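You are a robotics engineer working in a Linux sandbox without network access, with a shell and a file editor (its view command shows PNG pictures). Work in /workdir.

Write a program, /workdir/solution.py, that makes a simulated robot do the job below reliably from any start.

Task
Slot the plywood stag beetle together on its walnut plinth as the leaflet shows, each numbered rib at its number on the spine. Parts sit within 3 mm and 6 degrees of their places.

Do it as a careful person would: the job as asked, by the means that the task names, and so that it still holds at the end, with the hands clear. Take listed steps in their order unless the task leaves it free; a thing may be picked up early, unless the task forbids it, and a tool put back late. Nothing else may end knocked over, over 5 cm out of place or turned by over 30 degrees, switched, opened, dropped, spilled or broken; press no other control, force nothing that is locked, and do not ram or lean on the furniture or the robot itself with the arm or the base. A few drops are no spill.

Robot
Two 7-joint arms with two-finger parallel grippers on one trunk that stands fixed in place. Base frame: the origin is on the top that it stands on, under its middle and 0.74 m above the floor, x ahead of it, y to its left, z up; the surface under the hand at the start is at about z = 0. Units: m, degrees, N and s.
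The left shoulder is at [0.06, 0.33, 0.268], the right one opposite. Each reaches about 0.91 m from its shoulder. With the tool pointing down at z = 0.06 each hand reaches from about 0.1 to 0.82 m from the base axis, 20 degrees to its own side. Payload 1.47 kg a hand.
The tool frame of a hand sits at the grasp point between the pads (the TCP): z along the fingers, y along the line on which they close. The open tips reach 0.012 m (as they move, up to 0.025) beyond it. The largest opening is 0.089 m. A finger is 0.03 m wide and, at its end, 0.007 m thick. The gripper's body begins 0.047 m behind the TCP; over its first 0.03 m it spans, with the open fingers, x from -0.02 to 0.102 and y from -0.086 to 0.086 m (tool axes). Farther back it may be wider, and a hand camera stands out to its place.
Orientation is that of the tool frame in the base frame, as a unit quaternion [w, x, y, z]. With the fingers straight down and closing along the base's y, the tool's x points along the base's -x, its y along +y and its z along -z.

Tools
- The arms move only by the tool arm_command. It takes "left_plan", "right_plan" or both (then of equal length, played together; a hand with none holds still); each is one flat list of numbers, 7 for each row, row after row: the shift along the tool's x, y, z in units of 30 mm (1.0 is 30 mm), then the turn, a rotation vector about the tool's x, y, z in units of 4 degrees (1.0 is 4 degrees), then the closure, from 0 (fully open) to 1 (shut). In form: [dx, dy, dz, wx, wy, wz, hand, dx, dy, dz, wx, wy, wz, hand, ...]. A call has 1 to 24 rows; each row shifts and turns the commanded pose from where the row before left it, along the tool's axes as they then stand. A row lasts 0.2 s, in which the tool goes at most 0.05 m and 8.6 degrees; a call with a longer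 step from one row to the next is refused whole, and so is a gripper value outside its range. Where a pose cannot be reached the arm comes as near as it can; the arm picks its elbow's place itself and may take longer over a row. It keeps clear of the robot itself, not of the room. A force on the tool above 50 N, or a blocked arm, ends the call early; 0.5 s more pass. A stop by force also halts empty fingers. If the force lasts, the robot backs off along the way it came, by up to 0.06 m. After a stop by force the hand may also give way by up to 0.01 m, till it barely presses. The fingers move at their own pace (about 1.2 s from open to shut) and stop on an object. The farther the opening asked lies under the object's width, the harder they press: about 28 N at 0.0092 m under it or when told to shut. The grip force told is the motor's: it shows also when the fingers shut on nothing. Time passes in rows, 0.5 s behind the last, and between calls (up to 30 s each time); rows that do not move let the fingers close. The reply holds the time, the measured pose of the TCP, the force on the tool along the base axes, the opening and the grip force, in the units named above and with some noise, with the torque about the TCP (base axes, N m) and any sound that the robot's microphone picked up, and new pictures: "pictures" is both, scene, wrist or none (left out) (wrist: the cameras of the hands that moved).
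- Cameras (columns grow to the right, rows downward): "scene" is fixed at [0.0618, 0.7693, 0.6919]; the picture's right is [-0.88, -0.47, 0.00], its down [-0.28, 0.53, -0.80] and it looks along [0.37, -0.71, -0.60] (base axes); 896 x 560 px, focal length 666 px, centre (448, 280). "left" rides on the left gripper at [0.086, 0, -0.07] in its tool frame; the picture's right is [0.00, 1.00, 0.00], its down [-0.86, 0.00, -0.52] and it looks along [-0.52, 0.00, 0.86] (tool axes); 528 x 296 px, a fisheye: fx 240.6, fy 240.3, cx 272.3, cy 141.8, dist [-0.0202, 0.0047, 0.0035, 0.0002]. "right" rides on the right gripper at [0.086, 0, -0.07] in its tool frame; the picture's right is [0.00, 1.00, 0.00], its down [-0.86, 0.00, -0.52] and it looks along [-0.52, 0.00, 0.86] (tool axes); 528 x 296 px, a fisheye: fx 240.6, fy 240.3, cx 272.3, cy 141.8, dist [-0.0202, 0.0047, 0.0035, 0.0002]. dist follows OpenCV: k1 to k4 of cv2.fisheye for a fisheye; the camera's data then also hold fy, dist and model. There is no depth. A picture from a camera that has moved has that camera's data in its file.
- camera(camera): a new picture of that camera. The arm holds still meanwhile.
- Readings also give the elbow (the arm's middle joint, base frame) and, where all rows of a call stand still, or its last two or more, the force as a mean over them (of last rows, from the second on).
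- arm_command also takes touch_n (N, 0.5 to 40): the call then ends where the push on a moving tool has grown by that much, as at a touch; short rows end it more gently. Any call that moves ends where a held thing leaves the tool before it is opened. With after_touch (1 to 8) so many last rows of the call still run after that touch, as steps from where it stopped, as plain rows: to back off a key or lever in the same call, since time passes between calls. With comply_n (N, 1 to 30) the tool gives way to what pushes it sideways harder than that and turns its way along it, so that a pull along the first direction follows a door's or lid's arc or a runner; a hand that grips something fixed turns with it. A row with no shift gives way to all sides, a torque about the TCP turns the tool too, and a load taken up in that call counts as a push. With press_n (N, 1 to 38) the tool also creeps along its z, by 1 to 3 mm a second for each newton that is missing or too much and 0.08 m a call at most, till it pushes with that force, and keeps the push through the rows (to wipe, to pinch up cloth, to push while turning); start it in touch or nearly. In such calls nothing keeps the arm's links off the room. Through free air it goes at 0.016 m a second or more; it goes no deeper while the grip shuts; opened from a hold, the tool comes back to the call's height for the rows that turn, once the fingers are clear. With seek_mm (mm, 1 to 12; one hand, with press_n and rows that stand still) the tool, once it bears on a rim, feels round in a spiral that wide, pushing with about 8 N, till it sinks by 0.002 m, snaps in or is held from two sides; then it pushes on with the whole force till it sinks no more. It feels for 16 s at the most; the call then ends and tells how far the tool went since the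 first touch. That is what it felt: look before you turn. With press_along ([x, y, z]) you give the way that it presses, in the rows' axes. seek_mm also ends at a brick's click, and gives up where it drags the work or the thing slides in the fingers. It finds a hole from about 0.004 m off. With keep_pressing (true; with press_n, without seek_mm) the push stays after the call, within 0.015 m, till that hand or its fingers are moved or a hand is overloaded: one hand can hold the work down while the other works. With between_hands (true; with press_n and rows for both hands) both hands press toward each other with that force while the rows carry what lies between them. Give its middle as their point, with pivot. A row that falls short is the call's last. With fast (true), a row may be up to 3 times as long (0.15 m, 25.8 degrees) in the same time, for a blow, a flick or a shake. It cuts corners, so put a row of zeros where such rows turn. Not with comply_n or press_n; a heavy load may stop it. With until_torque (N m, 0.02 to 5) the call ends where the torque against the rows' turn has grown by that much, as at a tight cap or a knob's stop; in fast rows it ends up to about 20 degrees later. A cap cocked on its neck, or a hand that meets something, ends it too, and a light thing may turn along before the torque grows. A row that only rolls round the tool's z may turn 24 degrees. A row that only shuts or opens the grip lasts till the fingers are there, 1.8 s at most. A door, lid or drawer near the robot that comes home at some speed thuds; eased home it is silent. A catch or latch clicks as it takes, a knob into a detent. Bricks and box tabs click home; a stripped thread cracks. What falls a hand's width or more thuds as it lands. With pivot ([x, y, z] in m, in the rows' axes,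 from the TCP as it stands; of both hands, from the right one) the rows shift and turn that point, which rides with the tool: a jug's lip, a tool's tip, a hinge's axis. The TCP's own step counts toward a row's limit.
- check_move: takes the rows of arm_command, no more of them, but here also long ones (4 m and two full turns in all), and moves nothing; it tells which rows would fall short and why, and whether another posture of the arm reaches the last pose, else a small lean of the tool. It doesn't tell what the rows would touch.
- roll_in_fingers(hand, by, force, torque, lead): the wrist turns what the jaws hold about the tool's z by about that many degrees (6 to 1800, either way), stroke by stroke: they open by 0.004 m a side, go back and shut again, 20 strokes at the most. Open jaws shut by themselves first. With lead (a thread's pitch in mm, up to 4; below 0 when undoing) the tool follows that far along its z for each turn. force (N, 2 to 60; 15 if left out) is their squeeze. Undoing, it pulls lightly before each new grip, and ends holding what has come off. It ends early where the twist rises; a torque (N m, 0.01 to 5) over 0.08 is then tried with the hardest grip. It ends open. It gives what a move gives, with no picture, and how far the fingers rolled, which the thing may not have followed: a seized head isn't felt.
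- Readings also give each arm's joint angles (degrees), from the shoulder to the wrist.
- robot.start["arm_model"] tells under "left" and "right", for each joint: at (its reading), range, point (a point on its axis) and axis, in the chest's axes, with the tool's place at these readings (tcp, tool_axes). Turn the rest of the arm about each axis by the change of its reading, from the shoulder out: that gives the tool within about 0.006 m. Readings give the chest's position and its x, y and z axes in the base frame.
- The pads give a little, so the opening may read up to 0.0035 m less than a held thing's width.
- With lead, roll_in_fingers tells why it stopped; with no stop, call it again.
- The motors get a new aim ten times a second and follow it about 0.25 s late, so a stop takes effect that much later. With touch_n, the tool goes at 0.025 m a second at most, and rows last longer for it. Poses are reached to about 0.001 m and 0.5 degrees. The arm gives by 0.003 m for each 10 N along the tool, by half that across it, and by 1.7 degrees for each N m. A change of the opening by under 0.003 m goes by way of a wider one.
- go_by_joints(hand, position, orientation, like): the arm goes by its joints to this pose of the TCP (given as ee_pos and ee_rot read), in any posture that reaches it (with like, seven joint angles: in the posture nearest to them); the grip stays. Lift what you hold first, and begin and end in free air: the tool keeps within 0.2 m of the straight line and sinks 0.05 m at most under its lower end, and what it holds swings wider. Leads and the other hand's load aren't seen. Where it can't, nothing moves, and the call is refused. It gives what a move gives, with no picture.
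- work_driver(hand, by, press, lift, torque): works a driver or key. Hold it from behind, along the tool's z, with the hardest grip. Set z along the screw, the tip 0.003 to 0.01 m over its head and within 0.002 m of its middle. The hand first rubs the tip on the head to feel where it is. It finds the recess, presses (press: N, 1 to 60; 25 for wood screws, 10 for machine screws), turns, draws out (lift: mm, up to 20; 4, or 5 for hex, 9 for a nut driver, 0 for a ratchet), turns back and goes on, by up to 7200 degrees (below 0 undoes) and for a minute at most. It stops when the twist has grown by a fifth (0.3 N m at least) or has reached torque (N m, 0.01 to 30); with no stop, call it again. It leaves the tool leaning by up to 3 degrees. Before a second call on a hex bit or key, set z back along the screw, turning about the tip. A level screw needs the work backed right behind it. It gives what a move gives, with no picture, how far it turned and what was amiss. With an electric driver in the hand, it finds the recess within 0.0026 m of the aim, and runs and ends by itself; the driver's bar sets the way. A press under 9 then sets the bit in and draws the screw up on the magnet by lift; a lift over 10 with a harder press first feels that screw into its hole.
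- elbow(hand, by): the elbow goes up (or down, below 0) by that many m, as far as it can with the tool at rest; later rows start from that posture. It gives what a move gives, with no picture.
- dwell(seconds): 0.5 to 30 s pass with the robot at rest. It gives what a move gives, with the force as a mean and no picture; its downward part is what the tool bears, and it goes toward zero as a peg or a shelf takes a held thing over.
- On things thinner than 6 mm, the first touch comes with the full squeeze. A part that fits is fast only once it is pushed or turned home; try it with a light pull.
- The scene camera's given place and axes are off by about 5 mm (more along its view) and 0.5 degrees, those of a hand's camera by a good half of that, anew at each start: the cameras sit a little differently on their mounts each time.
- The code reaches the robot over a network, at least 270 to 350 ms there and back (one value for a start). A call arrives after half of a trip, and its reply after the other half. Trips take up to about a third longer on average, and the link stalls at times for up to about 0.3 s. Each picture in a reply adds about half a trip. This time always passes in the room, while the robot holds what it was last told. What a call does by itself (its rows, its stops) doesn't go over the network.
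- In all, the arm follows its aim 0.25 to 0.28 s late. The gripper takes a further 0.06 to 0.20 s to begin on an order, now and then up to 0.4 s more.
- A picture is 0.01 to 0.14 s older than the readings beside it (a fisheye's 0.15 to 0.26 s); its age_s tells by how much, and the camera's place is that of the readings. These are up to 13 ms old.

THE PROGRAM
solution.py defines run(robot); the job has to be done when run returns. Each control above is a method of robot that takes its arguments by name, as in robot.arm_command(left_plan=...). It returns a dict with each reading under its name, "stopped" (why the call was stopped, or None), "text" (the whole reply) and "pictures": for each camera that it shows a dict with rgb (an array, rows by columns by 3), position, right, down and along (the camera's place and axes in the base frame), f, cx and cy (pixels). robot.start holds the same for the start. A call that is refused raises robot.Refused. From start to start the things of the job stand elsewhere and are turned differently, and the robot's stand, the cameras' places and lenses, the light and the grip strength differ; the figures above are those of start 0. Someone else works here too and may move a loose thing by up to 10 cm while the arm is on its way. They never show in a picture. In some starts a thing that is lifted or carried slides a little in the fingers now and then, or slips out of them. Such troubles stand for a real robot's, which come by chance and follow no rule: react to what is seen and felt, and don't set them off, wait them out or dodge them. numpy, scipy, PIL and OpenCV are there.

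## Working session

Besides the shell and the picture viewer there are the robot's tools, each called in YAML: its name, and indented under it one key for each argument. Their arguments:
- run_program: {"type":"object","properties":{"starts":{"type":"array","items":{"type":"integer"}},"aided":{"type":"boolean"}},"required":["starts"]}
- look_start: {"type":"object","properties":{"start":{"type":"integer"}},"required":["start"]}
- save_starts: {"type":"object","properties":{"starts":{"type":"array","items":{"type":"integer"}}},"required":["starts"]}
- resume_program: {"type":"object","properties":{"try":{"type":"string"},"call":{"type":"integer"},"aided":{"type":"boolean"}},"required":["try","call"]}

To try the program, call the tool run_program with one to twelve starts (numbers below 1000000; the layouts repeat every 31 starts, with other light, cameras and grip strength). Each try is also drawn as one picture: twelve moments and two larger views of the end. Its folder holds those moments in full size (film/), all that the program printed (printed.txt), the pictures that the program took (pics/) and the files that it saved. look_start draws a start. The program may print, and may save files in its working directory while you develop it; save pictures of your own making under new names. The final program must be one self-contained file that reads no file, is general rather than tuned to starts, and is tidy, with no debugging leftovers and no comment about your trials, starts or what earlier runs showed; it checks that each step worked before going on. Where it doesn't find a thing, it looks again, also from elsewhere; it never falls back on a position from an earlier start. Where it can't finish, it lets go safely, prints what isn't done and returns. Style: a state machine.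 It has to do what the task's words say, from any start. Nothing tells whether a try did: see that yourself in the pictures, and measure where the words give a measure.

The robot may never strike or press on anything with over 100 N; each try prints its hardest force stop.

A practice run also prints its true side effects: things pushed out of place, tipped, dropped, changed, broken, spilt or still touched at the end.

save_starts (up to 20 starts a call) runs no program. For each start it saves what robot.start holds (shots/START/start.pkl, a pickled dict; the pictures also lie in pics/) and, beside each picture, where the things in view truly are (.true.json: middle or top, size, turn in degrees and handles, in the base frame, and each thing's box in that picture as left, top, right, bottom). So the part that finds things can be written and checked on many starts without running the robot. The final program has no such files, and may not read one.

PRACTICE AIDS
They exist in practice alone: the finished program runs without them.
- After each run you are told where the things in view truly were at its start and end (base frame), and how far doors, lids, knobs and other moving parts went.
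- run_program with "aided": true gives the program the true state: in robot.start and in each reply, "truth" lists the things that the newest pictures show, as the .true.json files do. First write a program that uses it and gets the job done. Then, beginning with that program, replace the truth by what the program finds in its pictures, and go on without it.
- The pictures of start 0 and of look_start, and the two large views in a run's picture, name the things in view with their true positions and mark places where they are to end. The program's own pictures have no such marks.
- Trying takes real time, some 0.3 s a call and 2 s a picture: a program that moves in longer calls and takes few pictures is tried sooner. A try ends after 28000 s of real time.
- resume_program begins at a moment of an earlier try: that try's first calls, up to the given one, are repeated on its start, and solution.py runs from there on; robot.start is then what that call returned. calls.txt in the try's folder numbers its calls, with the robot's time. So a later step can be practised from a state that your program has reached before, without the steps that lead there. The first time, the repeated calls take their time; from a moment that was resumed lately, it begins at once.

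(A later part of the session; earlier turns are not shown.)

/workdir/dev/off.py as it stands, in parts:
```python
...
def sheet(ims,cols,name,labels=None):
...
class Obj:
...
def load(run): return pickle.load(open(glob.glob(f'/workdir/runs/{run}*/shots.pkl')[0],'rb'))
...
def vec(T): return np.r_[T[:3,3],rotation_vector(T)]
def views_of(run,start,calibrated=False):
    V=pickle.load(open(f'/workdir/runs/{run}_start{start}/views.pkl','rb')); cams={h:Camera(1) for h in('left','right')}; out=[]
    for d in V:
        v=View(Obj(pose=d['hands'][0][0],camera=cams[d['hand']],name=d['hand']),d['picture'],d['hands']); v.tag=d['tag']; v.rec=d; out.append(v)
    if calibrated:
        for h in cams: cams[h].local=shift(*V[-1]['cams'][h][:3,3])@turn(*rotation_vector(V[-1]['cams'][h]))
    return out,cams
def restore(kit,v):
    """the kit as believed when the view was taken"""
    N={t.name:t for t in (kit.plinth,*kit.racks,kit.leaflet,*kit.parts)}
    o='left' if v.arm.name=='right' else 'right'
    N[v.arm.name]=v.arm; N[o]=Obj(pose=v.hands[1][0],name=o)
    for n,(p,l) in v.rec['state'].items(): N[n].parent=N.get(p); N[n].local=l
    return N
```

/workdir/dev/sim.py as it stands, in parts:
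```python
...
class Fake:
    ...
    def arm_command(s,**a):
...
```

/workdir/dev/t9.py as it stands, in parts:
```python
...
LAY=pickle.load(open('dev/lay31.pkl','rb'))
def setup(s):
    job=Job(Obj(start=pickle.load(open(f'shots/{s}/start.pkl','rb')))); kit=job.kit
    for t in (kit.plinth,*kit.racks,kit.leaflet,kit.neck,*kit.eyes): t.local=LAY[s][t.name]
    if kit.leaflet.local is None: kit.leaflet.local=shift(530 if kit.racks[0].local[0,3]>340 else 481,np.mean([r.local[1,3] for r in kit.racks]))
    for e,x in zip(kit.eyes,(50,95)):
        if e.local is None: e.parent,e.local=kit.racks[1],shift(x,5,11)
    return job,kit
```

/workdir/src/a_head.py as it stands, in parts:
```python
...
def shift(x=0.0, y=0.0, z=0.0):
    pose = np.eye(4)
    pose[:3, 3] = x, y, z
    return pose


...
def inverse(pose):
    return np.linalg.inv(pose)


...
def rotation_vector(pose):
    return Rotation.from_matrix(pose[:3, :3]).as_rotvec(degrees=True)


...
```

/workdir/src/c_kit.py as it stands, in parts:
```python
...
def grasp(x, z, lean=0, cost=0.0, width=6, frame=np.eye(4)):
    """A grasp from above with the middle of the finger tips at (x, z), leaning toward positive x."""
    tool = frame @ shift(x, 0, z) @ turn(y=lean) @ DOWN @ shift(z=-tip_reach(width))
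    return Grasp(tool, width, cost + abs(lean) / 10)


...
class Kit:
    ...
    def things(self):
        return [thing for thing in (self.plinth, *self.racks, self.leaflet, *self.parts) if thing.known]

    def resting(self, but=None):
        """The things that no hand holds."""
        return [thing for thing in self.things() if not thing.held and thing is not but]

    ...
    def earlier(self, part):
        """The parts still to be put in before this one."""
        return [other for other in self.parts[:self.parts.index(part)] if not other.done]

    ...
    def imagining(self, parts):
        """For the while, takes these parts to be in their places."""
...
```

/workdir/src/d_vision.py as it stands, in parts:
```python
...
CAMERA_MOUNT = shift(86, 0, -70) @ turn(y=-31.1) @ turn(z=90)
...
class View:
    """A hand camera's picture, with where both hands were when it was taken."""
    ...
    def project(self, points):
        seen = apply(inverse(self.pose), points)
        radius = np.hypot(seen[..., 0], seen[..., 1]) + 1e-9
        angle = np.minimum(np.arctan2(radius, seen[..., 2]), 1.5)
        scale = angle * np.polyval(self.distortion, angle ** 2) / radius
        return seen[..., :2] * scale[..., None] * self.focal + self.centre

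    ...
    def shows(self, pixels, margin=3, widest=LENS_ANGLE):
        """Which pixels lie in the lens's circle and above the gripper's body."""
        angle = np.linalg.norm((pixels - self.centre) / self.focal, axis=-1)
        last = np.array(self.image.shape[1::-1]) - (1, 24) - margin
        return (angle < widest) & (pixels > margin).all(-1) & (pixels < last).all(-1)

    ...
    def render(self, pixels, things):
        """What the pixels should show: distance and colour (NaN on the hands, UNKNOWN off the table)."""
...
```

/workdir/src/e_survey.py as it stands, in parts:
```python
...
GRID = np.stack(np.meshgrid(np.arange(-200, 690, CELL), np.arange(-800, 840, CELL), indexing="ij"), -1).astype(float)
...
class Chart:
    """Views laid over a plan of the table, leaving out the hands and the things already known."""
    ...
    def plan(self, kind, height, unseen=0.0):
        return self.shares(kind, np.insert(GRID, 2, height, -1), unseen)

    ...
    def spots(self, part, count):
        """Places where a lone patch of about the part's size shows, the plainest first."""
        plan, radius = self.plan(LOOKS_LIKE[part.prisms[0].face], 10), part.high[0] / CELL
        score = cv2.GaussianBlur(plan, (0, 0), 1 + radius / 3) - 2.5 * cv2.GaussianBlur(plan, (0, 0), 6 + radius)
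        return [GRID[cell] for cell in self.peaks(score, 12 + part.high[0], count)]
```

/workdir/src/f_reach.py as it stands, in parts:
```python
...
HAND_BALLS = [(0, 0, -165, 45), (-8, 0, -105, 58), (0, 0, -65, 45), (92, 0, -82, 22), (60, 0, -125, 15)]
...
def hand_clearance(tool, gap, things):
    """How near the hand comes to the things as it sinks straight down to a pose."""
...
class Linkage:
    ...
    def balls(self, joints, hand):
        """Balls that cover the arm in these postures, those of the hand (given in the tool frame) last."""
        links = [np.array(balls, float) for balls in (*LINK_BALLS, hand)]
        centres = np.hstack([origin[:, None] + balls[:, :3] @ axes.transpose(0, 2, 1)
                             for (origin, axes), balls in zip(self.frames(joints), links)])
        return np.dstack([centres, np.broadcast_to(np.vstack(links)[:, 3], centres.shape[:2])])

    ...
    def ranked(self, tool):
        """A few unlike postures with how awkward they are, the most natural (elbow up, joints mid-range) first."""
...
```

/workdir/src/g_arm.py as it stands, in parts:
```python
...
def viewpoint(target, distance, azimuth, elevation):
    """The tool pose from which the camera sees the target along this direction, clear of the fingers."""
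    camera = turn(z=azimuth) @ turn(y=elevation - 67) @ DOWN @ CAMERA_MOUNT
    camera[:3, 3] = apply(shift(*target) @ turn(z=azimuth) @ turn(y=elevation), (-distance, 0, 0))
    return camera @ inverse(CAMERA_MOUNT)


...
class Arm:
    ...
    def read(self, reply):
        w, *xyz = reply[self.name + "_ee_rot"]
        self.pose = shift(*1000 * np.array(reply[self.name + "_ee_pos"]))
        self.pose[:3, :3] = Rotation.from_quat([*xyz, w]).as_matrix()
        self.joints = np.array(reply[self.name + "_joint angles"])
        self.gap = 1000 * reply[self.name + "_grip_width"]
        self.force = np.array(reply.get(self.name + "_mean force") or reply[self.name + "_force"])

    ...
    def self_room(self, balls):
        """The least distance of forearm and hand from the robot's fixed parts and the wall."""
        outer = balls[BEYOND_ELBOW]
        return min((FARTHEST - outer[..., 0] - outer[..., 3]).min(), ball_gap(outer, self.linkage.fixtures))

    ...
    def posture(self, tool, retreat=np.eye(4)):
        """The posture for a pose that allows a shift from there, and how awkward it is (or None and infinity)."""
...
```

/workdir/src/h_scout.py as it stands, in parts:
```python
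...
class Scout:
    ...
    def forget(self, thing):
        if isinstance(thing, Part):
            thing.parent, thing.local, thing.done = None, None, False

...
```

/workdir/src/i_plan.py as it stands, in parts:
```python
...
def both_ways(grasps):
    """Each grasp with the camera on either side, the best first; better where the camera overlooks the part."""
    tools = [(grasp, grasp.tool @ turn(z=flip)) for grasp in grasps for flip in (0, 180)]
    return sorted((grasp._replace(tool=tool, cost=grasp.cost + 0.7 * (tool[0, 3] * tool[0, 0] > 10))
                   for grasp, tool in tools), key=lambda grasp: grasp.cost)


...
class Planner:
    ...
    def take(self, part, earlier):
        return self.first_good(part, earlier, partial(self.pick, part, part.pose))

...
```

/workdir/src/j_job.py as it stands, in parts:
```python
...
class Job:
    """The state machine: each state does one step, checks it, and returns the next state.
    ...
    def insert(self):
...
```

```bash
cd /workdir && cut -c1-100 runs/021_start38/printed.txt | uniq -c; grep -A16 "== draw_plinth" runs/021_start38/log.txt | cut -c1-260; echo; cut -c1-100 runs/021_start47/printed.txt | uniq -c; grep -A200 "== approach right eye" runs/021_start47/log.txt | grep -v " go \|pictures\|== choose" | head -52 | cut -c1-190
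```

```text
      1 Trouble: the wide leg arch does not go in
      1 Trouble: the plinth is not where it was
     10 Trouble: the title plate is out of reach
      1 Not done: title plate, feeler
== draw_plinth medium leg arch
   #140 t=321 r go  at [221.4  34.4 274.1] err [-0.3 -0.6  0.6] F [0.6 0.6 0.6] gap 88.6 [  64.  -15.    2.  125.    0.   70. -162.]
   #141 t=324 r go  at [ 452.8 -256.3  273.2] err [ 0.3  0.6 -0.3] F [ 0.  -0.1 -0.2] gap 88.6 [ 11. -15.  -0. 125.   0.  70. -81.]
   #142 t=327 r go  at [ 341.7 -612.5  273.5] err [-0.6 -0.2  0. ] F [ 1.  -0.6 -0.2] gap 88.6 [-46. -15.   1. 125.   0.  70.   0.]
   #143 t=329 r go  at [ 257.7 -527.6  330.2] err [-0.3  0.4  0.2] F [0.  0.5 0.9] gap 88.6 [-45. -39.  -0. 134.   0.  85.  -0.]
   #144 t=331 l r19 {'touch_n': 20} at [252.4 268.6  72.8] err [0. 0. 0.] F [-1.5 -0.5 -1. ] gap 5.9  stopped in row 7 (left hand): the force on the tool changed by as much as was asked; the commanded pose now lies on the row's line, as far along as the tool g
== release medium leg arch
   #145 t=333 l r1  at [253.3 269.   72.8] err [0.9 0.4 0. ] F [-0.5  0.2  0.1] gap 12.7 
   #146 t=335 l r6  at [252.3 269.4 123.5] err [-0.1  0.8  0.7] F [ 0.7  0.  -0.5] gap 12.7 
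== verify medium leg arch
   #147 t=336 l r1 {'pictures': 'wrist'} at [252.4 269.3 123.2] err [0.  0.7 0.4] F [-0.2  0.1 -0.1] gap 12.7 
   #148 t=337 r r1 {'pictures': 'wrist'} at [ 257.7 -527.5  330.2] err [-0.3  0.5  0.2] F [-0.3 -0.2  0. ] gap 88.6 
     fit v28 0.95 | plinth [-0.7 -2.   0.   0.   0.   0. ] | plinth 246/264
     fit v28 0.98 | medium leg arch [ 0.2  0.1  0.2  0.1  0.  -0.1] | medium leg arch 81/81
== choose medium leg arch
== approach narrow leg arch
   #149 t=342 l r1  at [252.4 269.3 123.2] err [0.  0.7 0.4] F [ 0.   0.1 -0.2] gap 19.6 

      1   no watcher head
      1 Trouble: the right eye was not gripped
      1 Trouble: the right eye is not where it was
      3 Trouble: the right eye was not gripped
      1 The beetle is complete.
== approach right eye
   #415 t=1057 l r1  at [185.4 300.8 178.3] err [-0.5  0.3  0.5] F [ 0.1 -0.  -0.3] gap 26.6 
     fit v102 0.92 | right eye [ 0.4  0.4  0.   0.   0.  -0. ] | right eye 23/23
== grip right eye
   #420 t=1072 l r13 {'touch_n': 4} at [ 228.  -153.2   36.1] err [ 0.6  0.7 -0.3] F [-0.9  0.3  0.1] gap 26.6 
   #421 t=1074 l r1  at [ 228.1 -153.3   36.3] err [ 0.7  0.6 -0.1] F [-0.1 -0.3 -0.1] gap 0.0 
   #422 t=1075 l r1  at [ 228.1 -153.3   36.2] err [ 0.7  0.6 -0.2] F [ 0.2 -0.1 -0.1] gap 26.9 
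   #423 t=1078 l r8  at [ 227.4 -153.7   96.4] err [ 0.   0.2 -0. ] F [ 0.1 -0.4  0.3] gap 26.9 
== recover right eye
== approach right eye
     fit v103 0.00 | right eye [ 0. -0.  0.  0.  0. -0.] | right eye 0/18
== recover right eye
== survey right eye
     fit v109 0.79 | plinth [-0.2 -0.3  0.   0.   0.   0. ] | plinth 686/837
     fit v109 0.98 | rack of the ribs [ 0.4 -0.2  0.   0.   0.   0. ] | rack of the ribs 867/887
     fit v109 0.99 | rack of the spine [-1.1  0.7  0.   0.   0.   0.1] | rack of the spine 1086/1086
     fit v109 0.94 | plinth [ 0.5 -0.2  0.   0.   0.  -0.2] rack of the ribs [ 0. -0.  0.  0.  0. -0.] rack of the spine [ 0.  -0.2  0.   0.   0.   0.1] | plinth 693/835 rack of the ribs 868
     settle v109 right eye 6 0.83 95 [213.6 -57.8   0. ] [  -0.   -0. -120.]
     settle v111 right eye 2 0.86 57 [212.  -46.6   6.5] [90.  6.  6.]
== approach right eye
   #443 t=1159 r r1  at [ 133.2 -560.4  321.2] err [ 0.7 -0.4 -0.3] F [-0. -0. -0.] gap 19.1 
     fit v112 0.95 | right eye [-0.7  0.   0.1  0.   0.   0. ] | right eye 36/36
== grip right eye
   #449 t=1176 r r13 {'touch_n': 4} at [214.1 -70.6  29.1] err [0. 0. 0.] F [-1.4 -0.7 -0.1] gap 19.1  stopped in row 13 (right hand): the force on the tool changed by as much as was asked; 
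   #450 t=1178 r r8  at [216.  -69.8  87. ] err [ 1.7 -0.5  0.1] F [-0.4  0.5  0.2] gap 19.1 
== recover right eye
== approach right eye
   #451 t=1192 l r1  at [257.6 528.  330.2] err [-0.4  0.   0.2] F [ 0.4  0.1 -0.1] gap 18.8 
     fit v113 0.95 | right eye [ 0.5  0.  -0.4  0.   0.1  0. ] | right eye 36/36
== grip right eye
   #456 t=1206 l r13 {'touch_n': 4} at [214.7 -68.4  32.2] err [0. 0. 0.] F [-0.3  0.   1. ] gap 18.8  stopped in row 12 (left hand): the force on the tool changed by as much as was asked; t
   #457 t=1208 l r7  at [215.5 -69.7  88.1] err [ 0.7 -0.9  1.2] F [0.4 0.1 1. ] gap 18.8 
== recover right eye
== approach right eye
     fit v114 0.95 | right eye [-0.5  0.   0.1  0.   0.   0. ] | right eye 36/36
== grip right eye
   #462 t=1236 r r13 {'touch_n': 4} at [215.  -69.2  32.3] err [0. 0. 0.] F [-1.4 -0.4  0.6] gap 19.1  stopped in row 12 (right hand): the force on the tool changed by as much as was asked; 
   #463 t=1238 r r7  at [214.4 -69.   87.4] err [-0.  -0.   0.5] F [ 0.3  0.  -0.9] gap 19.1 
== recover right eye
== approach right eye
     fit v115 0.95 | right eye [ 0.1  0.   0.1 -0.   0.   0. ] | right eye 36/36
== grip right eye
   #468 t=1284 l r13 {'touch_n': 4} at [214.4 -69.5  26.6] err [-0.1 -0.4 -0.3] F [-2.3 -0.6  1. ] gap 18.5 
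   #469 t=1285 l r1  at [214.5 -69.5  26.5] err [-0.  -0.4 -0.4] F [-0.6 -0.1  0.1] gap 12.7 
   #470 t=1288 l r8  at [213.8 -68.6  87.4] err [-0.7  0.5  0.5] F [ 0.7 -0.6 -0.4] gap 12.7 
== carry right eye
   #471 t=1290 l r4  at [214.4 -68.4 191. ] err [-0.1  0.7  1. ] F [ 0.1 -0.4  0. ] gap 12.7 
   #474 t=1298 l r7 {'touch_n': 6} at [234.  309.2 136.6] err [-0.5 -0.5  0.7] F [0.  0.1 0. ] gap 12.7 
== align right eye
     fit v117 0.83 | plinth [0.2 0.5 0.  0.  0.  0.3] | plinth 39/42
     fit v117 0.95 | head [ 0.1  0.  -0.2 -0.1  0.1 -0.2] | head 195/205
     fit v117 0.76 | right eye [-0.   0.1 -0.   0.  -0.  -0. ] | right eye 16/19
```

```bash
cd /workdir && sed -n 141,146p runs/021_start38/calls.txt
cat src/a_head.py > solution.py; cat >> solution.py <<'E'
np.set_printoptions(suppress=True, precision=2, linewidth=200)
def run(robot):
    r=robot.start
    def pose(r):
        w,*xyz=r['left_ee_rot']; T=shift(*1000*np.array(r['left_ee_pos'])); T[:3,:3]=Rotation.from_quat([*xyz,w]).as_matrix(); return T
    T=pose(r); print(T)
    for k in range(14):
        d=T[:3,:3].T@np.array([0,-1.,0])
        r=robot.arm_command(left_plan=[*(d/30),0,0,0,1]*2+[0,0,0,0,0,0,1]*2)
        print(k,pose(r)[:3,3],rotation_vector(pose(r)@inverse(T)),r['left_force'],r['left_wrist_torque'],r['left_grip_width'],r['stopped'])
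        if r['stopped'] or np.linalg.norm(r['left_force'])>40: break
E
```

```text
141 324.5 s go_by_joints
142 327.3 s go_by_joints
143 329.0 s go_by_joints
144 331.1 s arm_command
145 332.6 s arm_command
146 334.7 s arm_command
```

resume_program:
  try: "021_start38"
  call: 143

```text
start 38: the program ran to its end; ended at 349 s after 14 calls; force stops 0; side effects: beetle middle legs is still touched; picture: runs/022_start38/film.png
truly, at the start (base frame, m): walnut plinth middle [0.244, 0.264, 0.012], turned -90.0 degrees; wide leg arch middle [0.422, 0.537, 0.036], turned -90.0 degrees; medium leg arch middle [0.426, 0.663, 0.035], turned -90.0 degrees; narrow leg arch middle [0.382, 0.537, 0.035], turned -90.0 degrees; shell rib middle [0.256, 0.663, 0.022], turned -90.0 degrees; shell rib middle [0.262, 0.537, 0.026], turned -90.0 degrees; shell rib middle [0.324, 0.663, 0.03], turned -90.0 degrees; shell rib middle [0.392, 0.663, 0.032], turned -90.0 degrees; shell rib middle [0.342, 0.537, 0.033], turned -90.0 degrees; shell rib middle [0.358, 0.663, 0.032], turned -90.0 degrees; chest rib middle [0.302, 0.537, 0.028], turned -90.0 degrees; chest rib middle [0.29, 0.663, 0.026], turned -90.0 degrees; neck piece middle [0.148, 0.497, 0.012], turned 47.0 degrees; feeler piece middle [0.222, 0.537, 0.023], turned -90.0 degrees; spine piece middle [0.368, -0.113, 0.042], turned -91.0 degrees; wing rail middle [0.324, -0.049, 0.026], turned -91.0 degrees
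truly, at the end (base frame, m): walnut plinth middle [0.244, 0.239, 0.012], turned -90.0 degrees; wide leg arch middle [0.244, 0.311, 0.042], turned -180.0 degrees; medium leg arch middle [0.243, 0.244, 0.042], turned -180.0 degrees; narrow leg arch middle [0.382, 0.537, 0.035], turned -90.0 degrees; shell rib middle [0.256, 0.663, 0.022], turned -90.0 degrees; shell rib middle [0.262, 0.537, 0.026], turned -90.0 degrees; shell rib middle [0.324, 0.663, 0.03], turned -90.0 degrees; shell rib middle [0.392, 0.663, 0.032], turned -90.0 degrees; shell rib middle [0.342, 0.537, 0.033], turned -90.0 degrees; shell rib middle [0.358, 0.663, 0.032], turned -90.0 degrees; chest rib middle [0.302, 0.537, 0.028], turned -90.0 degrees; chest rib middle [0.29, 0.663, 0.026], turned -90.0 degrees; neck piece middle [0.148, 0.497, 0.012], turned 47.0 degrees; feeler piece middle [0.222, 0.537, 0.023], turned -90.0 degrees; spine piece middle [0.368, -0.113, 0.042], turned -91.0 degrees; wing rail middle [0.324, -0.049, 0.026], turned -91.0 degrees
[[  0.97   0.    -0.26 249.8 ]
 [  0.    -1.    -0.01 269.8 ]
 [ -0.26   0.01  -0.97  73.  ]
 [  0.     0.     0.     1.  ]]
0 [249.7 268.5  73.1] [0.82 0.   0.12] [-0.3, 6.0, 1.6] [0.28, -0.04, -0.04] 0.0059 None
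1 [249.6 267.5  73.3] [0.94 0.12 0.11] [0.3, 8.2, 2.0] [0.39, -0.04, -0.02] 0.0061 None
2 [249.6 266.5  72.9] [ 1.04  0.12 -0.02] [-1.2, 9.4, 4.7] [0.4, 0.04, -0.02] 0.0061 None
3 [249.8 263.7  72.9] [0.94 0.24 0.11] [-0.1, 8.8, 1.0] [0.45, 0.01, -0.03] 0.0061 None
4 [249.8 261.4  73. ] [0.94 0.24 0.11] [-1.4, 7.3, 1.4] [0.35, 0.0, -0.04] 0.0061 None
5 [249.7 260.2  73. ] [0.94 0.12 0.11] [1.3, 8.6, 1.1] [0.39, 0.04, -0.01] 0.0061 None
6 [249.5 257.7  73.1] [0.94 0.12 0.11] [0.0, 7.2, 1.0] [0.36, 0.02, -0.05] 0.006 None
7 [249.7 255.7  73. ] [0.94 0.12 0.11] [-0.7, 7.6, 1.1] [0.4, 0.02, -0.03] 0.0066 None
8 [249.9 253.5  73.1] [0.94 0.12 0.11] [0.0, 8.7, 0.4] [0.35, -0.01, -0.03] 0.0066 None
9 [249.6 252.3  73. ] [0.94 0.12 0.11] [-0.2, 8.6, 1.0] [0.36, 0.0, -0.03] 0.0066 None
10 [249.4 250.1  73. ] [0.94 0.12 0.11] [1.3, 7.5, 0.6] [0.37, -0.07, -0.02] 0.0066 None
11 [249.4 248.1  73.3] [0.94 0.12 0.11] [-0.2, 7.7, 1.6] [0.37, -0.02, 0.01] 0.0066 None
12 [249.5 246.   73.2] [0.94 0.24 0.11] [0.0, 8.3, 1.4] [0.33, 0.01, -0.05] 0.0066 None
13 [249.4 244.   73. ] [0.94 0.24 0.11] [0.8, 8.6, 1.1] [0.38, 0.0, -0.05] 0.0066 None
```

```bash
cd /workdir && cat dev/t9.py | head -40; cat dev/sim.py dev/sims.sh; grep -n "neck" runs/021_start51/log.txt | head -12 | cut -c1-150
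```

```text
exec(open('/workdir/dev/off.py').read())
LAY=pickle.load(open('dev/lay31.pkl','rb'))
def setup(s):
    job=Job(Obj(start=pickle.load(open(f'shots/{s}/start.pkl','rb')))); kit=job.kit
    for t in (kit.plinth,*kit.racks,kit.leaflet,kit.neck,*kit.eyes): t.local=LAY[s][t.name]
    if kit.leaflet.local is None: kit.leaflet.local=shift(530 if kit.racks[0].local[0,3]>340 else 481,np.mean([r.local[1,3] for r in kit.racks]))
    for e,x in zip(kit.eyes,(50,95)):
        if e.local is None: e.parent,e.local=kit.racks[1],shift(x,5,11)
    return job,kit
"""kinematic dry run: python dev/sim.py STARTS"""
__name__='x'
exec(open('/workdir/dev/t9.py').read())
import os
class Fake:
    class Refused(Exception): pass
    def __init__(s,start):
        s.start=start; s.t=0; s.n=0
        s.lk={'left':Linkage(1),'right':Linkage(-1)}
        s.q={h:np.array(start[h+'_joint angles']) for h in s.lk}; s.T={h:read_pose(start,h) for h in s.lk}; s.gap={h:88 for h in s.lk}
    def reply(s):
        r={'stopped':None,'pictures':{}}
        for h in s.lk:
            x,y,z,w=Rotation.from_matrix(s.T[h][:3,:3]).as_quat(); C=s.T[h]@CAMERA_MOUNT
            r.update({h+'_ee_rot':[w,x,y,z],h+'_ee_pos':s.T[h][:3,3]/1000,h+'_joint angles':s.q[h],h+'_grip_width':s.gap[h]/1000,h+'_force':[0,0,0]})
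            r['pictures'][h]={**s.start['pictures'][h],'right':C[:3,0],'down':C[:3,1],'along':C[:3,2]}
        return r
    def arm_command(s,**a):
        h='left' if 'left_plan' in a else 'right'; s.t+=0.9
        for row in np.reshape(a[h+'_plan'],(-1,7)):
            T=s.T[h]@shift(*row[:3]*30)@turn(*row[3:6]*4); s.t+=0.2
            if np.abs(row[:6]).max()>1e-6:
                S=np.vstack([s.lk[h].solutions(T),s.lk[h].nearby(T,s.q[h])]); d=np.linalg.norm(S-s.q[h],axis=1)
                if d.min(initial=99)>35: print('  short',job.part and job.part.name,T[:3,3].round()); break
                s.q[h]=S[d.argmin()]; s.T[h]=T
            g=np.interp(-row[6],-np.array((1,0.93,0.8,0.5,0.3,0)),(0,5.9,18.1,44.1,61.9,88.9))
            if g>0: s.gap[h]=g; s.shut=s.__dict__.get('shut',{}); s.shut[h]=0
            elif not s.shut[h]:
                st=job.stance if job.stance.arm.name==h else job.stance.taker; s.gap[h]=st.grasp.width; s.shut[h]=1
        return s.reply()
    def go_by_joints(s,hand,position,orientation,like):
        T=shift(*1000*np.array(position)); T[:3,:3]=Rotation.from_quat([*orientation[1:],orientation[0]]).as_matrix()
        s.t+=1.5+np.abs(s.q[hand]-like).max()/60; s.n+=1
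        s.T[hand]=T; s.q[hand]=np.array(like); return s.reply()
def stub(self,*a):
    self.agreement={t:np.ones(50,bool) for t in self.watched}; return self
Fit.run=stub
def survey(self):
    self.overview(); self.circle_plinth(12)
Scout.forget=lambda *a:None
Scout.survey=survey
_ins=Job.insert
def ins(self):
    st=self.stance
    if st.seat is not self.part.goal: print('  stand',self.part.name,st.arm.name,st.seat.base.name,st.seat.place[:2,3])
    elif st.cost+self.grasp.cost>9: print('  hard',self.part.name,st.arm.name,round(st.cost),st.joints.round())
    return _ins(self)
Job.insert=ins
_ho=Job.hand_over
def ho(self):
    print('  handover',self.part.name,self.stance.arm.name,round(self.stance.cost)); return _ho(self)
Job.hand_over=ho
for s in map(int,sys.argv[1:]):
    job,kit=setup(s); R=Fake(job.arms[0].robot.start)
    for a in job.arms: a.robot=R
    exec(os.environ.get('PRE',''))
    t0=time.time(); print('start',s); job.run(); print('  sim %.0f s, %d swings, cpu %.0f'%(R.t,R.n,time.time()-t0),flush=True)
export OMP_NUM_THREADS=1 OPENBLAS_NUM_THREADS=1; cd /workdir
(python dev/sim.py $(seq 0 15) > /tmp/a.txt 2>&1 &  python dev/sim.py $(seq 16 30) > /tmp/b.txt 2>&1; wait); cat /tmp/a.txt /tmp/b.txt | uniq | cut -c1-110 | tr -s ' ' | tr '\n' ';' | sed 's/start /\n/g; s/The beetle is complete./OK/g' | cut -c1-420
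52:     settle v15 neck 6 0.85 90 [499.9 380.7   0. ] [ -0.  -0. -90.]
53:     settle v15 neck 6 0.68 30 [568.7 702.2   0. ] [ -0.  -0. -94.]
54:     settle v15 neck 6 0.62 9 [503.5 486.7   0. ] [ -0.  -0. -91.]
88:     settle v25 neck 6 0.97 244 [155.6 265.1   0. ] [ 0.  0. -6.]
89:     settle v25 neck 6 0.77 78 [ 491.7 -165.     0. ] [ 0.  0. 97.]
90:     settle v25 neck 6 0.80 94 [ 496.1 -204.6    0. ] [ 0.  0. 96.]
98:     settle v27 neck 2 0.90 90 [155.8 265.9   0. ] [  0.   0. 172.]
579:== recover neck
580:== survey neck
598:== choose neck
599:== recover neck
600:== survey neck
```

```bash
cd /workdir && cat dev/t23.py; cat >> dev/t9.py <<'E'
def setup_run(run,s,v):
    """job with the state believed at view v of a run"""
    job=Job(Obj(start=pickle.load(open(f'shots/{s%31}/start.pkl','rb')))); kit=job.kit
    V=views_of(run,s,True)[0]; restore(kit,V[v])
    for p in kit.parts: p.done=p.parent is p.goal.base
    return job,kit,V
E
cat > dev/t24.py <<'E'
__name__='x'
exec(open('/workdir/dev/t9.py').read())
job,kit,V=setup_run('021',51,30); P=job.planner; n=kit.neck
print(vec(n.pose),vec(LAY[20]['neck']))
for g in both_ways(n.grasps):
  for arm in job.arms:
    tool=n.pose@g.tool; R=list(arm.linkage.ranked(tool)); cl=hand_clearance(tool,12,kit.resting(n))
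    rooms=[round(arm.self_room(arm.linkage.balls(j[None],HAND_BALLS))) for j,c in R]
    if rooms and max(rooms)>-15: print(g.tool[[0,2],3].round(),g.tool[0,[0,2]].round(2),arm.name,'clear %.1f'%cl,rooms,[arm.posture(tool,shift(z=l))[1] for l in (60,38)])
E
python dev/t24.py
```

```text
exec(open('/workdir/dev/t9.py').read())
def why(job,kit,p,pose,back):
    for arm in job.arms:
        for g in both_ways(p.grasps):
          for sym in p.turns:
            tool=pose@sym@g.tool; o=[]
            for q,c in arm.linkage.ranked(tool):
                tr=arm.linkage.track(tool,back@tool,q)
                b=arm.linkage.balls(q if tr is None else tr,HAND_BALLS); o.append('%s%.0f'%('x' if tr is None else '',arm.self_room(b)))
            n=len(arm.linkage.solutions(tool))
            if n: print(arm.name,tool[:3,3].round(),'z',tool[:3,2].round(1),'x',tool[:3,0].round(1),n,o,'clear %.1f'%hand_clearance(tool,opening(g,5),kit.resting(p)))
job,kit=setup(7); p=kit.parts[-2]
print(vec(kit.plinth.pose),p.goal.pose[:3,3],[vec(r.pose) for r in kit.racks],kit.neck.centre,[e.centre for e in kit.eyes])
with kit.imagining(kit.parts[:-2]): why(job,kit,p,p.goal.pose,shift(z=27))
job,kit=setup(20); p=kit.neck
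print(vec(kit.plinth.pose),vec(p.pose),[vec(r.pose) for r in kit.racks],[e.centre for e in kit.eyes]); p.turns=p.turns[:1]
why(job,kit,p,p.pose,shift(z=60))
[155.81 265.88   0.     0.     0.   171.93] [156. 266.   0.   0.   0.  -8.]
[-21.  34.] [-1.  0.] left clear 8.8 [8, 8, 8, 8] [np.float64(12.307551961911745), np.float64(12.307551961911745)]
[-27.  33.] [0.97 0.26] left clear 4.6 [2, 2, 2] [inf, inf]
[-27.  33.] [-0.97  0.26] right clear 4.6 [-11, -11, -11, -11, -11] [inf, inf]
[-31.  31.] [0.87 0.5 ] left clear 1.8 [29, 29, 29, 29, 29] [np.float64(3.9959148287513013), np.float64(3.9959148287513013)]
[-31.  31.] [-0.87  0.5 ] left clear 1.8 [51, 51, 52, 51, 53] [np.float64(0.523213700128111), np.float64(0.523213700128111)]
[-31.  31.] [-0.87  0.5 ] right clear 1.8 [18, 18, 18, 18, 18] [np.float64(1.7061381980612322), np.float64(0.9541197124103175)]
[-21.  38.] [-1.  0.] left clear 10.0 [8, 8, 8, 8, 8] [np.float64(12.004385579326312), np.float64(12.004385579326312)]
[-34.  31.] [0.71 0.71] left clear 1.8 [60, 60, 60, 60, 60] [np.float64(6.571011689376645), np.float64(6.571011689376645)]
[-34.  31.] [0.71 0.71] right clear 1.8 [6, 6, 6, 6, 6] [inf, inf]
[-27.  40.] [0.97 0.26] left clear 10.0 [2, 2, 2] [inf, inf]
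[-34.  31.] [-0.71  0.71] left clear -5.3 [87, 87, 87, 87, 87] [inf, inf]
[-34.  31.] [-0.71  0.71] right clear -5.3 [33, 33, 33, 33, 33] [inf, inf]
[-27.  40.] [-0.97  0.26] right clear 10.0 [-11, -11, -11, -11, -11] [inf, inf]
[-34.  28.] [0.5  0.87] left clear -5.3 [91, 91, 91, 91, 91] [np.float64(5.673030977055325), np.float64(5.673030977055325)]
[-34.  28.] [0.5  0.87] right clear -5.3 [37, 37, 37, 37, 37] [np.float64(1.221739176882303), np.float64(1.221739176882303)]
[-31.  41.] [0.87 0.5 ] left clear 10.0 [29, 29, 29, 29, 29] [np.float64(3.406256179545366), np.float64(3.406256179545366)]
[-34.  28.] [-0.5   0.87] left clear -27.6 [99, 99, 99, 99, 99] [inf, inf]
[-34.  28.] [-0.5   0.87] right clear -27.6 [45, 45, 45, 45, 45] [inf, inf]
[-31.  41.] [-0.87  0.5 ] left clear 10.0 [52, 52, 53, 52, 54] [np.float64(0.5043886996456967), np.float64(0.5043886996456967)]
[-31.  41.] [-0.87  0.5 ] right clear 10.0 [18, 18, 18, 18, 18] [np.float64(2.1752100990497656), np.float64(1.066392413487575)]
[-34.  41.] [0.71 0.71] left clear 10.0 [60, 60, 60, 60, 60] [np.float64(6.786444036444191), np.float64(6.786444036444191)]
[-34.  41.] [0.71 0.71] right clear 10.0 [6, 6, 6, 6, 6] [inf, inf]
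[-34.  41.] [-0.71  0.71] left clear -4.7 [87, 87, 87, 87, 87] [np.float64(1.6762430608523757), np.float64(1.6762430608523757)]
[-34.  41.] [-0.71  0.71] right clear -4.7 [33, 33, 33, 33, 33] [np.float64(1.700151266673994), np.float64(1.700151266673994)]
[-34.  38.] [0.5  0.87] left clear 4.7 [91, 91, 91, 91, 91] [np.float64(4.933435492778339), np.float64(4.933435492778339)]
[-34.  38.] [0.5  0.87] right clear 4.7 [37, 37, 37, 37, 37] [np.float64(0.6005312972792478), np.float64(0.058760565894233355)]
[-34.  38.] [-0.5   0.87] left clear -17.6 [98, 98, 98, 98, 98] [inf, inf]
[-34.  38.] [-0.5   0.87] right clear -17.6 [44, 44, 44, 44, 44] [inf, inf]
```

```bash
cd /workdir && cat > dev/t24.py <<'E'
__name__='x'
exec(open('/workdir/dev/t9.py').read())
job,kit,V=setup_run('021',51,30); P=job.planner; n=kit.neck
def show(s):
    if not s: return 'none'
    return '%.1f %s %s %s gap %s clear %.1f'%(s.cost,s.arm.name,s.grasp.tool[[0,2],3].round(),s.grasp.tool[0,[0,2]].round(2),s.gap,hand_clearance(s.tool,s.gap,kit.resting(n)))
E=kit.earlier(n)
for c in (0,3,4,6,8,12):
    t=time.time()
    with kit.imagining(E[:c]): print(c,show(P.take(n,E[c:])),'%.0f s'%(time.time()-t))
E
python dev/t24.py
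```

```text
0 31.4 left [-31.  41.] [-0.87  0.5 ] gap 20 clear 10.0 5 s
3 33.6 left [-31.  41.] [0.87 0.5 ] gap 20 clear 10.0 8 s
4 33.6 left [-31.  41.] [0.87 0.5 ] gap 20 clear 10.0 10 s
6 35.4 left [31. 41.] [-0.87 -0.5 ] gap 20 clear 1.8 12 s
8 45.5 left [21. 38.] [1. 0.] gap 20 clear 0.6 25 s
12 24.6 left [21. 38.] [1. 0.] gap 20 clear 0.6 15 s
```

```bash
cd /workdir && grep -n "settle.*neck\|== recover" runs/021_start37/log.txt | head -24 | cut -c1-110; echo;  grep -n "settle.*neck\|== recover" runs/021_start45/log.txt | head -14 | cut -c1-110
```

```text
53:     settle v15 neck 6 0.61 6 [ 442.8 -479.2    0. ] [  -0.   -0. -102.]
54:     settle v15 neck 6 0.61 6 [ 129.2 -321.5    0. ] [  0.   0. 108.]
55:     settle v15 neck 6 0.68 46 [491.7 236.6   0. ] [ 0.  0. 93.]
56:     settle v15 neck 6 0.67 30 [ 462.7 -386.1    0. ] [ 0.  0. 77.]
57:     settle v15 neck 6 0.60 2 [ 458.9 -423.5    0. ] [ 0.  0. 87.]
58:     settle v15 neck 6 0.65 24 [483.8 291.4   0. ] [ 0.  0. 95.]
63:     settle v17 neck 2 0.19 -101 [500.5 216.5   0. ] [ 0.  0. 94.]
64:     settle v17 neck 2 0.36 -64 [498.  251.8   0. ] [  0.   0. -87.]
87:== recover 
121:== recover 
143:     settle v43 neck 6 0.66 22 [ 459.2 -403.1    0. ] [ 0.  0. 78.]
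144:     settle v43 neck 6 0.64 15 [ 451.2 -439.2    0. ] [ 0.  0. 76.]
153:     settle v45 neck 2 0.15 -114 [ 130.6 -325.1    0. ] [  0.   0. 141.]
154:     settle v45 neck 2 0.19 -112 [ 116.7 -291.     0. ] [  0.   0. 155.]
159:     settle v47 neck 2 0.25 -96 [497.2 255.6   0. ] [ 0.  0. 93.]
177:== recover 
215:== recover 
235:     settle v71 neck 6 0.64 18 [ 451.7 -437.6    0. ] [  -0.   -0. -104.]
236:     settle v71 neck 6 0.60 4 [ 446.2 -462.6    0. ] [ 0.  0. 75.]
237:     settle v71 neck 6 0.66 30 [484.7 280.5   0. ] [ 0.  0. 95.]
270:== recover 
308:== recover 
329:     settle v99 neck 6 0.65 26 [485.1 275.4   0. ] [  0.   0. -84.]
330:     settle v99 neck 6 0.63 20 [490.6 247.8   0. ] [ 0.  0. 94.]

53:     settle v15 neck 6 0.64 24 [ 475.4 -124.1    0. ] [  0.   0. -90.]
54:     settle v15 neck 6 0.64 18 [569.  707.6   0. ] [  0.   0. -88.]
55:     settle v15 neck 6 0.64 22 [ 474.9 -135.4    0. ] [ 0.  0. 91.]
60:     settle v17 neck 2 0.22 -116 [573.2 668.8   0. ] [  0.   0. -87.]
61:     settle v17 neck 2 0.39 -65 [580.3 726.5   0. ] [0. 0. 5.]
70:     settle v19 neck 2 0.00 -48 [658.   62.4   0. ] [ 0.  0. 60.]
82:     settle v23 neck 2 0.12 -92 [ 466.9 -137.9    0. ] [  0.   0. 167.]
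83:== recover 
101:     settle v29 neck 6 0.93 246 [146.4 217.8   0. ] [ 0.  0. 95.]
108:     settle v31 neck 2 0.96 108 [146.3 217.9   0. ] [  0.   0. -84.]
251:== recover narrow leg arch
```

```bash
cd /workdir && cat > dev/t25.py <<'E'
__name__='x'
exec(open('/workdir/dev/t9.py').read())
ims=[];labs=[]
for s,v0,sv,p in ((37,0,16,(157,89)),(37,24,16,(157,89)),(45,0,16,(146,217))):
    job,kit,V=setup_run('021',s,sv); job.scout.forget(kit.neck)
    ch=Chart(V[v0:v0+6],kit.things()); pl=ch.plan(is_wood,10)
    print([tuple(x.astype(int).tolist()) for x in ch.spots(kit.neck,25)])
    i,j=(np.array(p)-GRID[0,0]).astype(int)//4
    ims.append(cv2.resize(255*pl[i-25:i+25,j-25:j+25],(196,196)));labs.append('plan')
    ims.append(cv2.resize(255*pl,(196,196),interpolation=cv2.INTER_AREA));labs.append('plan')
    for w,L in zip(ch.views,ch.layers[is_wood]):
        c=tuple(map(float,w.project(np.array([*p,10.])))); 
        ims.append(cv2.resize(cv2.getRectSubPix(w.image*(0.5+0.5*L[...,1:]),(60,60),c),(196,196),interpolation=cv2.INTER_CUBIC)); labs.append(s)
sheet(ims,8,'v',labs)
E
python dev/t25.py
```

```text
[(688, -316), (640, -324), (448, -520), (40, -160), (460, -472), (604, -332), (132, -320), (496, 232), (472, -392), (68, -52), (468, -436), (492, 292), (440, -556), (56, -88), (48, -124), (340, 340), (392, 72), (36, 152), (500, 196), (312, -148), (296, -184), (304, -572), (232, 284), (204, -400), (128, 320)]
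[(-68, -708), (688, -748), (-72, -404), (-72, 412), (72, -56), (-64, -672), (-68, -440), (-64, -636), (600, 72), (372, 64), (-64, -492), (76, -20), (632, 52), (72, 64), (-64, -528), (-60, -584), (160, 92), (76, 28), (564, 80), (496, 268), (488, -136), (128, 316), (500, -172), (316, -136), (344, 336)]
[(632, 60), (308, -728), (668, 60), (460, -736), (476, -112), (688, -452), (576, 720), (476, -148), (572, -476), (432, -552), (612, -584), (688, -692), (596, 48), (620, -620)]
```

View /workdir/pics/v.png

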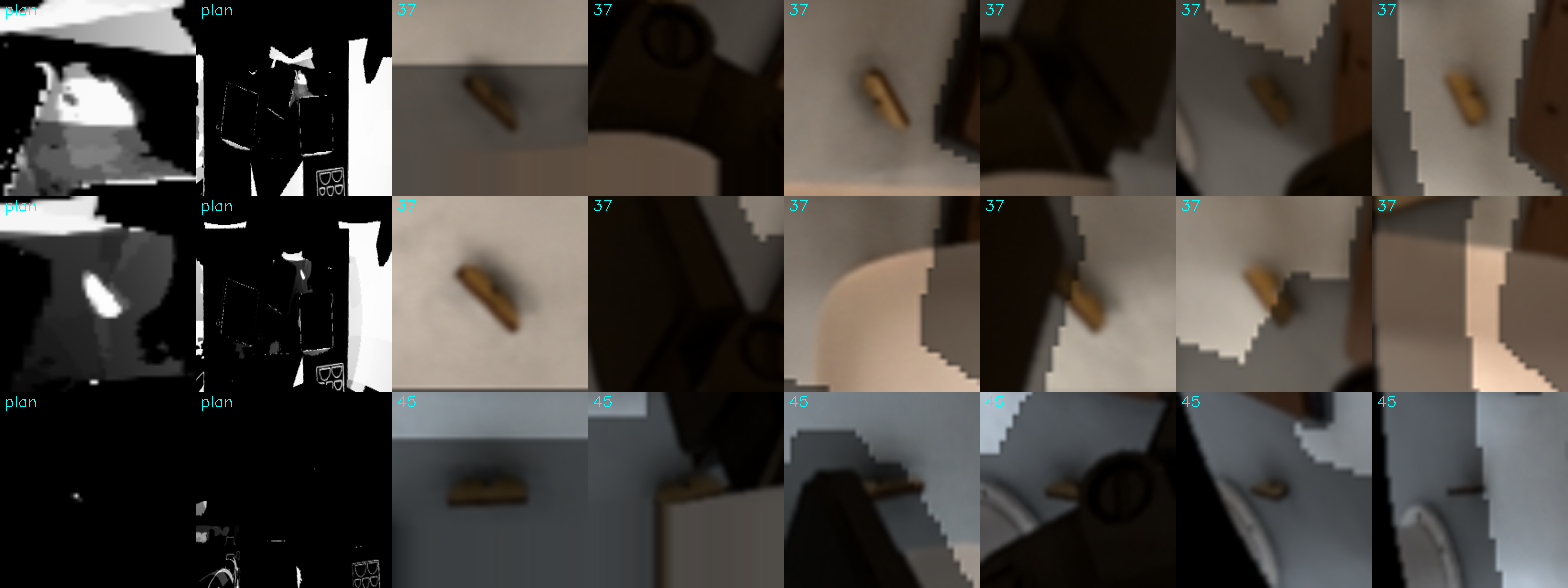

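```bash
cd /workdir && cat > dev/t26.py <<'E'
__name__='x'
exec(open('/workdir/dev/t9.py').read())
job,kit=setup(0); pic=job.arms[0].robot.start['pictures']['left']; arm=job.arms[0]
G=np.insert(GRID[::3,::3],2,5,-1)
def cover(x,y,az=180,el=98,d=430):
    out=[]
    for side in (1,-1):
        T=viewpoint((x,y*side,0),d,180+(az-180)*side,el); v=View(Obj(pose=T,camera=Obj(local=CAMERA_MOUNT)),pic,[(T,88)])
        px=v.project(G); D=np.linalg.norm(G-v.pose[:3,3],axis=-1)
        ok=v.shows(px,14,0.96)&np.isinf(v.render(px,[])[0]); ok=cv2.erode(ok.astype(np.uint8),np.ones((3,3)))
        out.append(ok*(D<620))
    T=viewpoint((x,y,0),d,az,el); print((x,y,az,el),T[:3,3].round(),arm.posture(T)[1])
    return out[0]+out[1]
ims=[]
for S in eval(sys.argv[1]):
    c=sum(cover(*s) for s in S); im=np.array([(255,0,0),(255,200,0),(0,160,0),(0,100,0)])[np.minimum(c,3)]
    im[(G[...,0]<-70)]//=3
    ims.append(cv2.resize(im[::-1,::-1].astype(np.uint8),None,fx=3.5,fy=3.5,interpolation=0))
sheet(ims,3,'v')
E
python dev/t26.py "[[(490,170),(530,440),(290,450)],[(490,170),(530,440),(230,580),(270,100,200,90)],[(490,170),(530,440),(300,520),(130,600,250,90),(230,110,140,85)]]"
```

```text
(490, 170, 180, 98) [392. 170. 322.] 0.0021000008264366985
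(530, 440, 180, 98) [432. 440. 322.] 0.0011257052068059826
(290, 450, 180, 98) [192. 450. 322.] 0.006912399827746258
(490, 170, 180, 98) [392. 170. 322.] 0.0021000008264366985
(530, 440, 180, 98) [432. 440. 322.] 0.0011257052068059826
(230, 580, 180, 98) [132. 580. 322.] 0.007453174204036718
(270, 100, 200, 90) [221.  82. 332.] 0.00195573053472346
(490, 170, 180, 98) [392. 170. 322.] 0.0021000008264366985
(530, 440, 180, 98) [432. 440. 322.] 0.0011257052068059826
(300, 520, 180, 98) [202. 520. 322.] 0.006375101621753265
(130, 600, 250, 90) [112. 551. 332.] 6.14537478930136e-05
(230, 110, 140, 85) [213. 125. 335.] 9.696829248906494e-06
```

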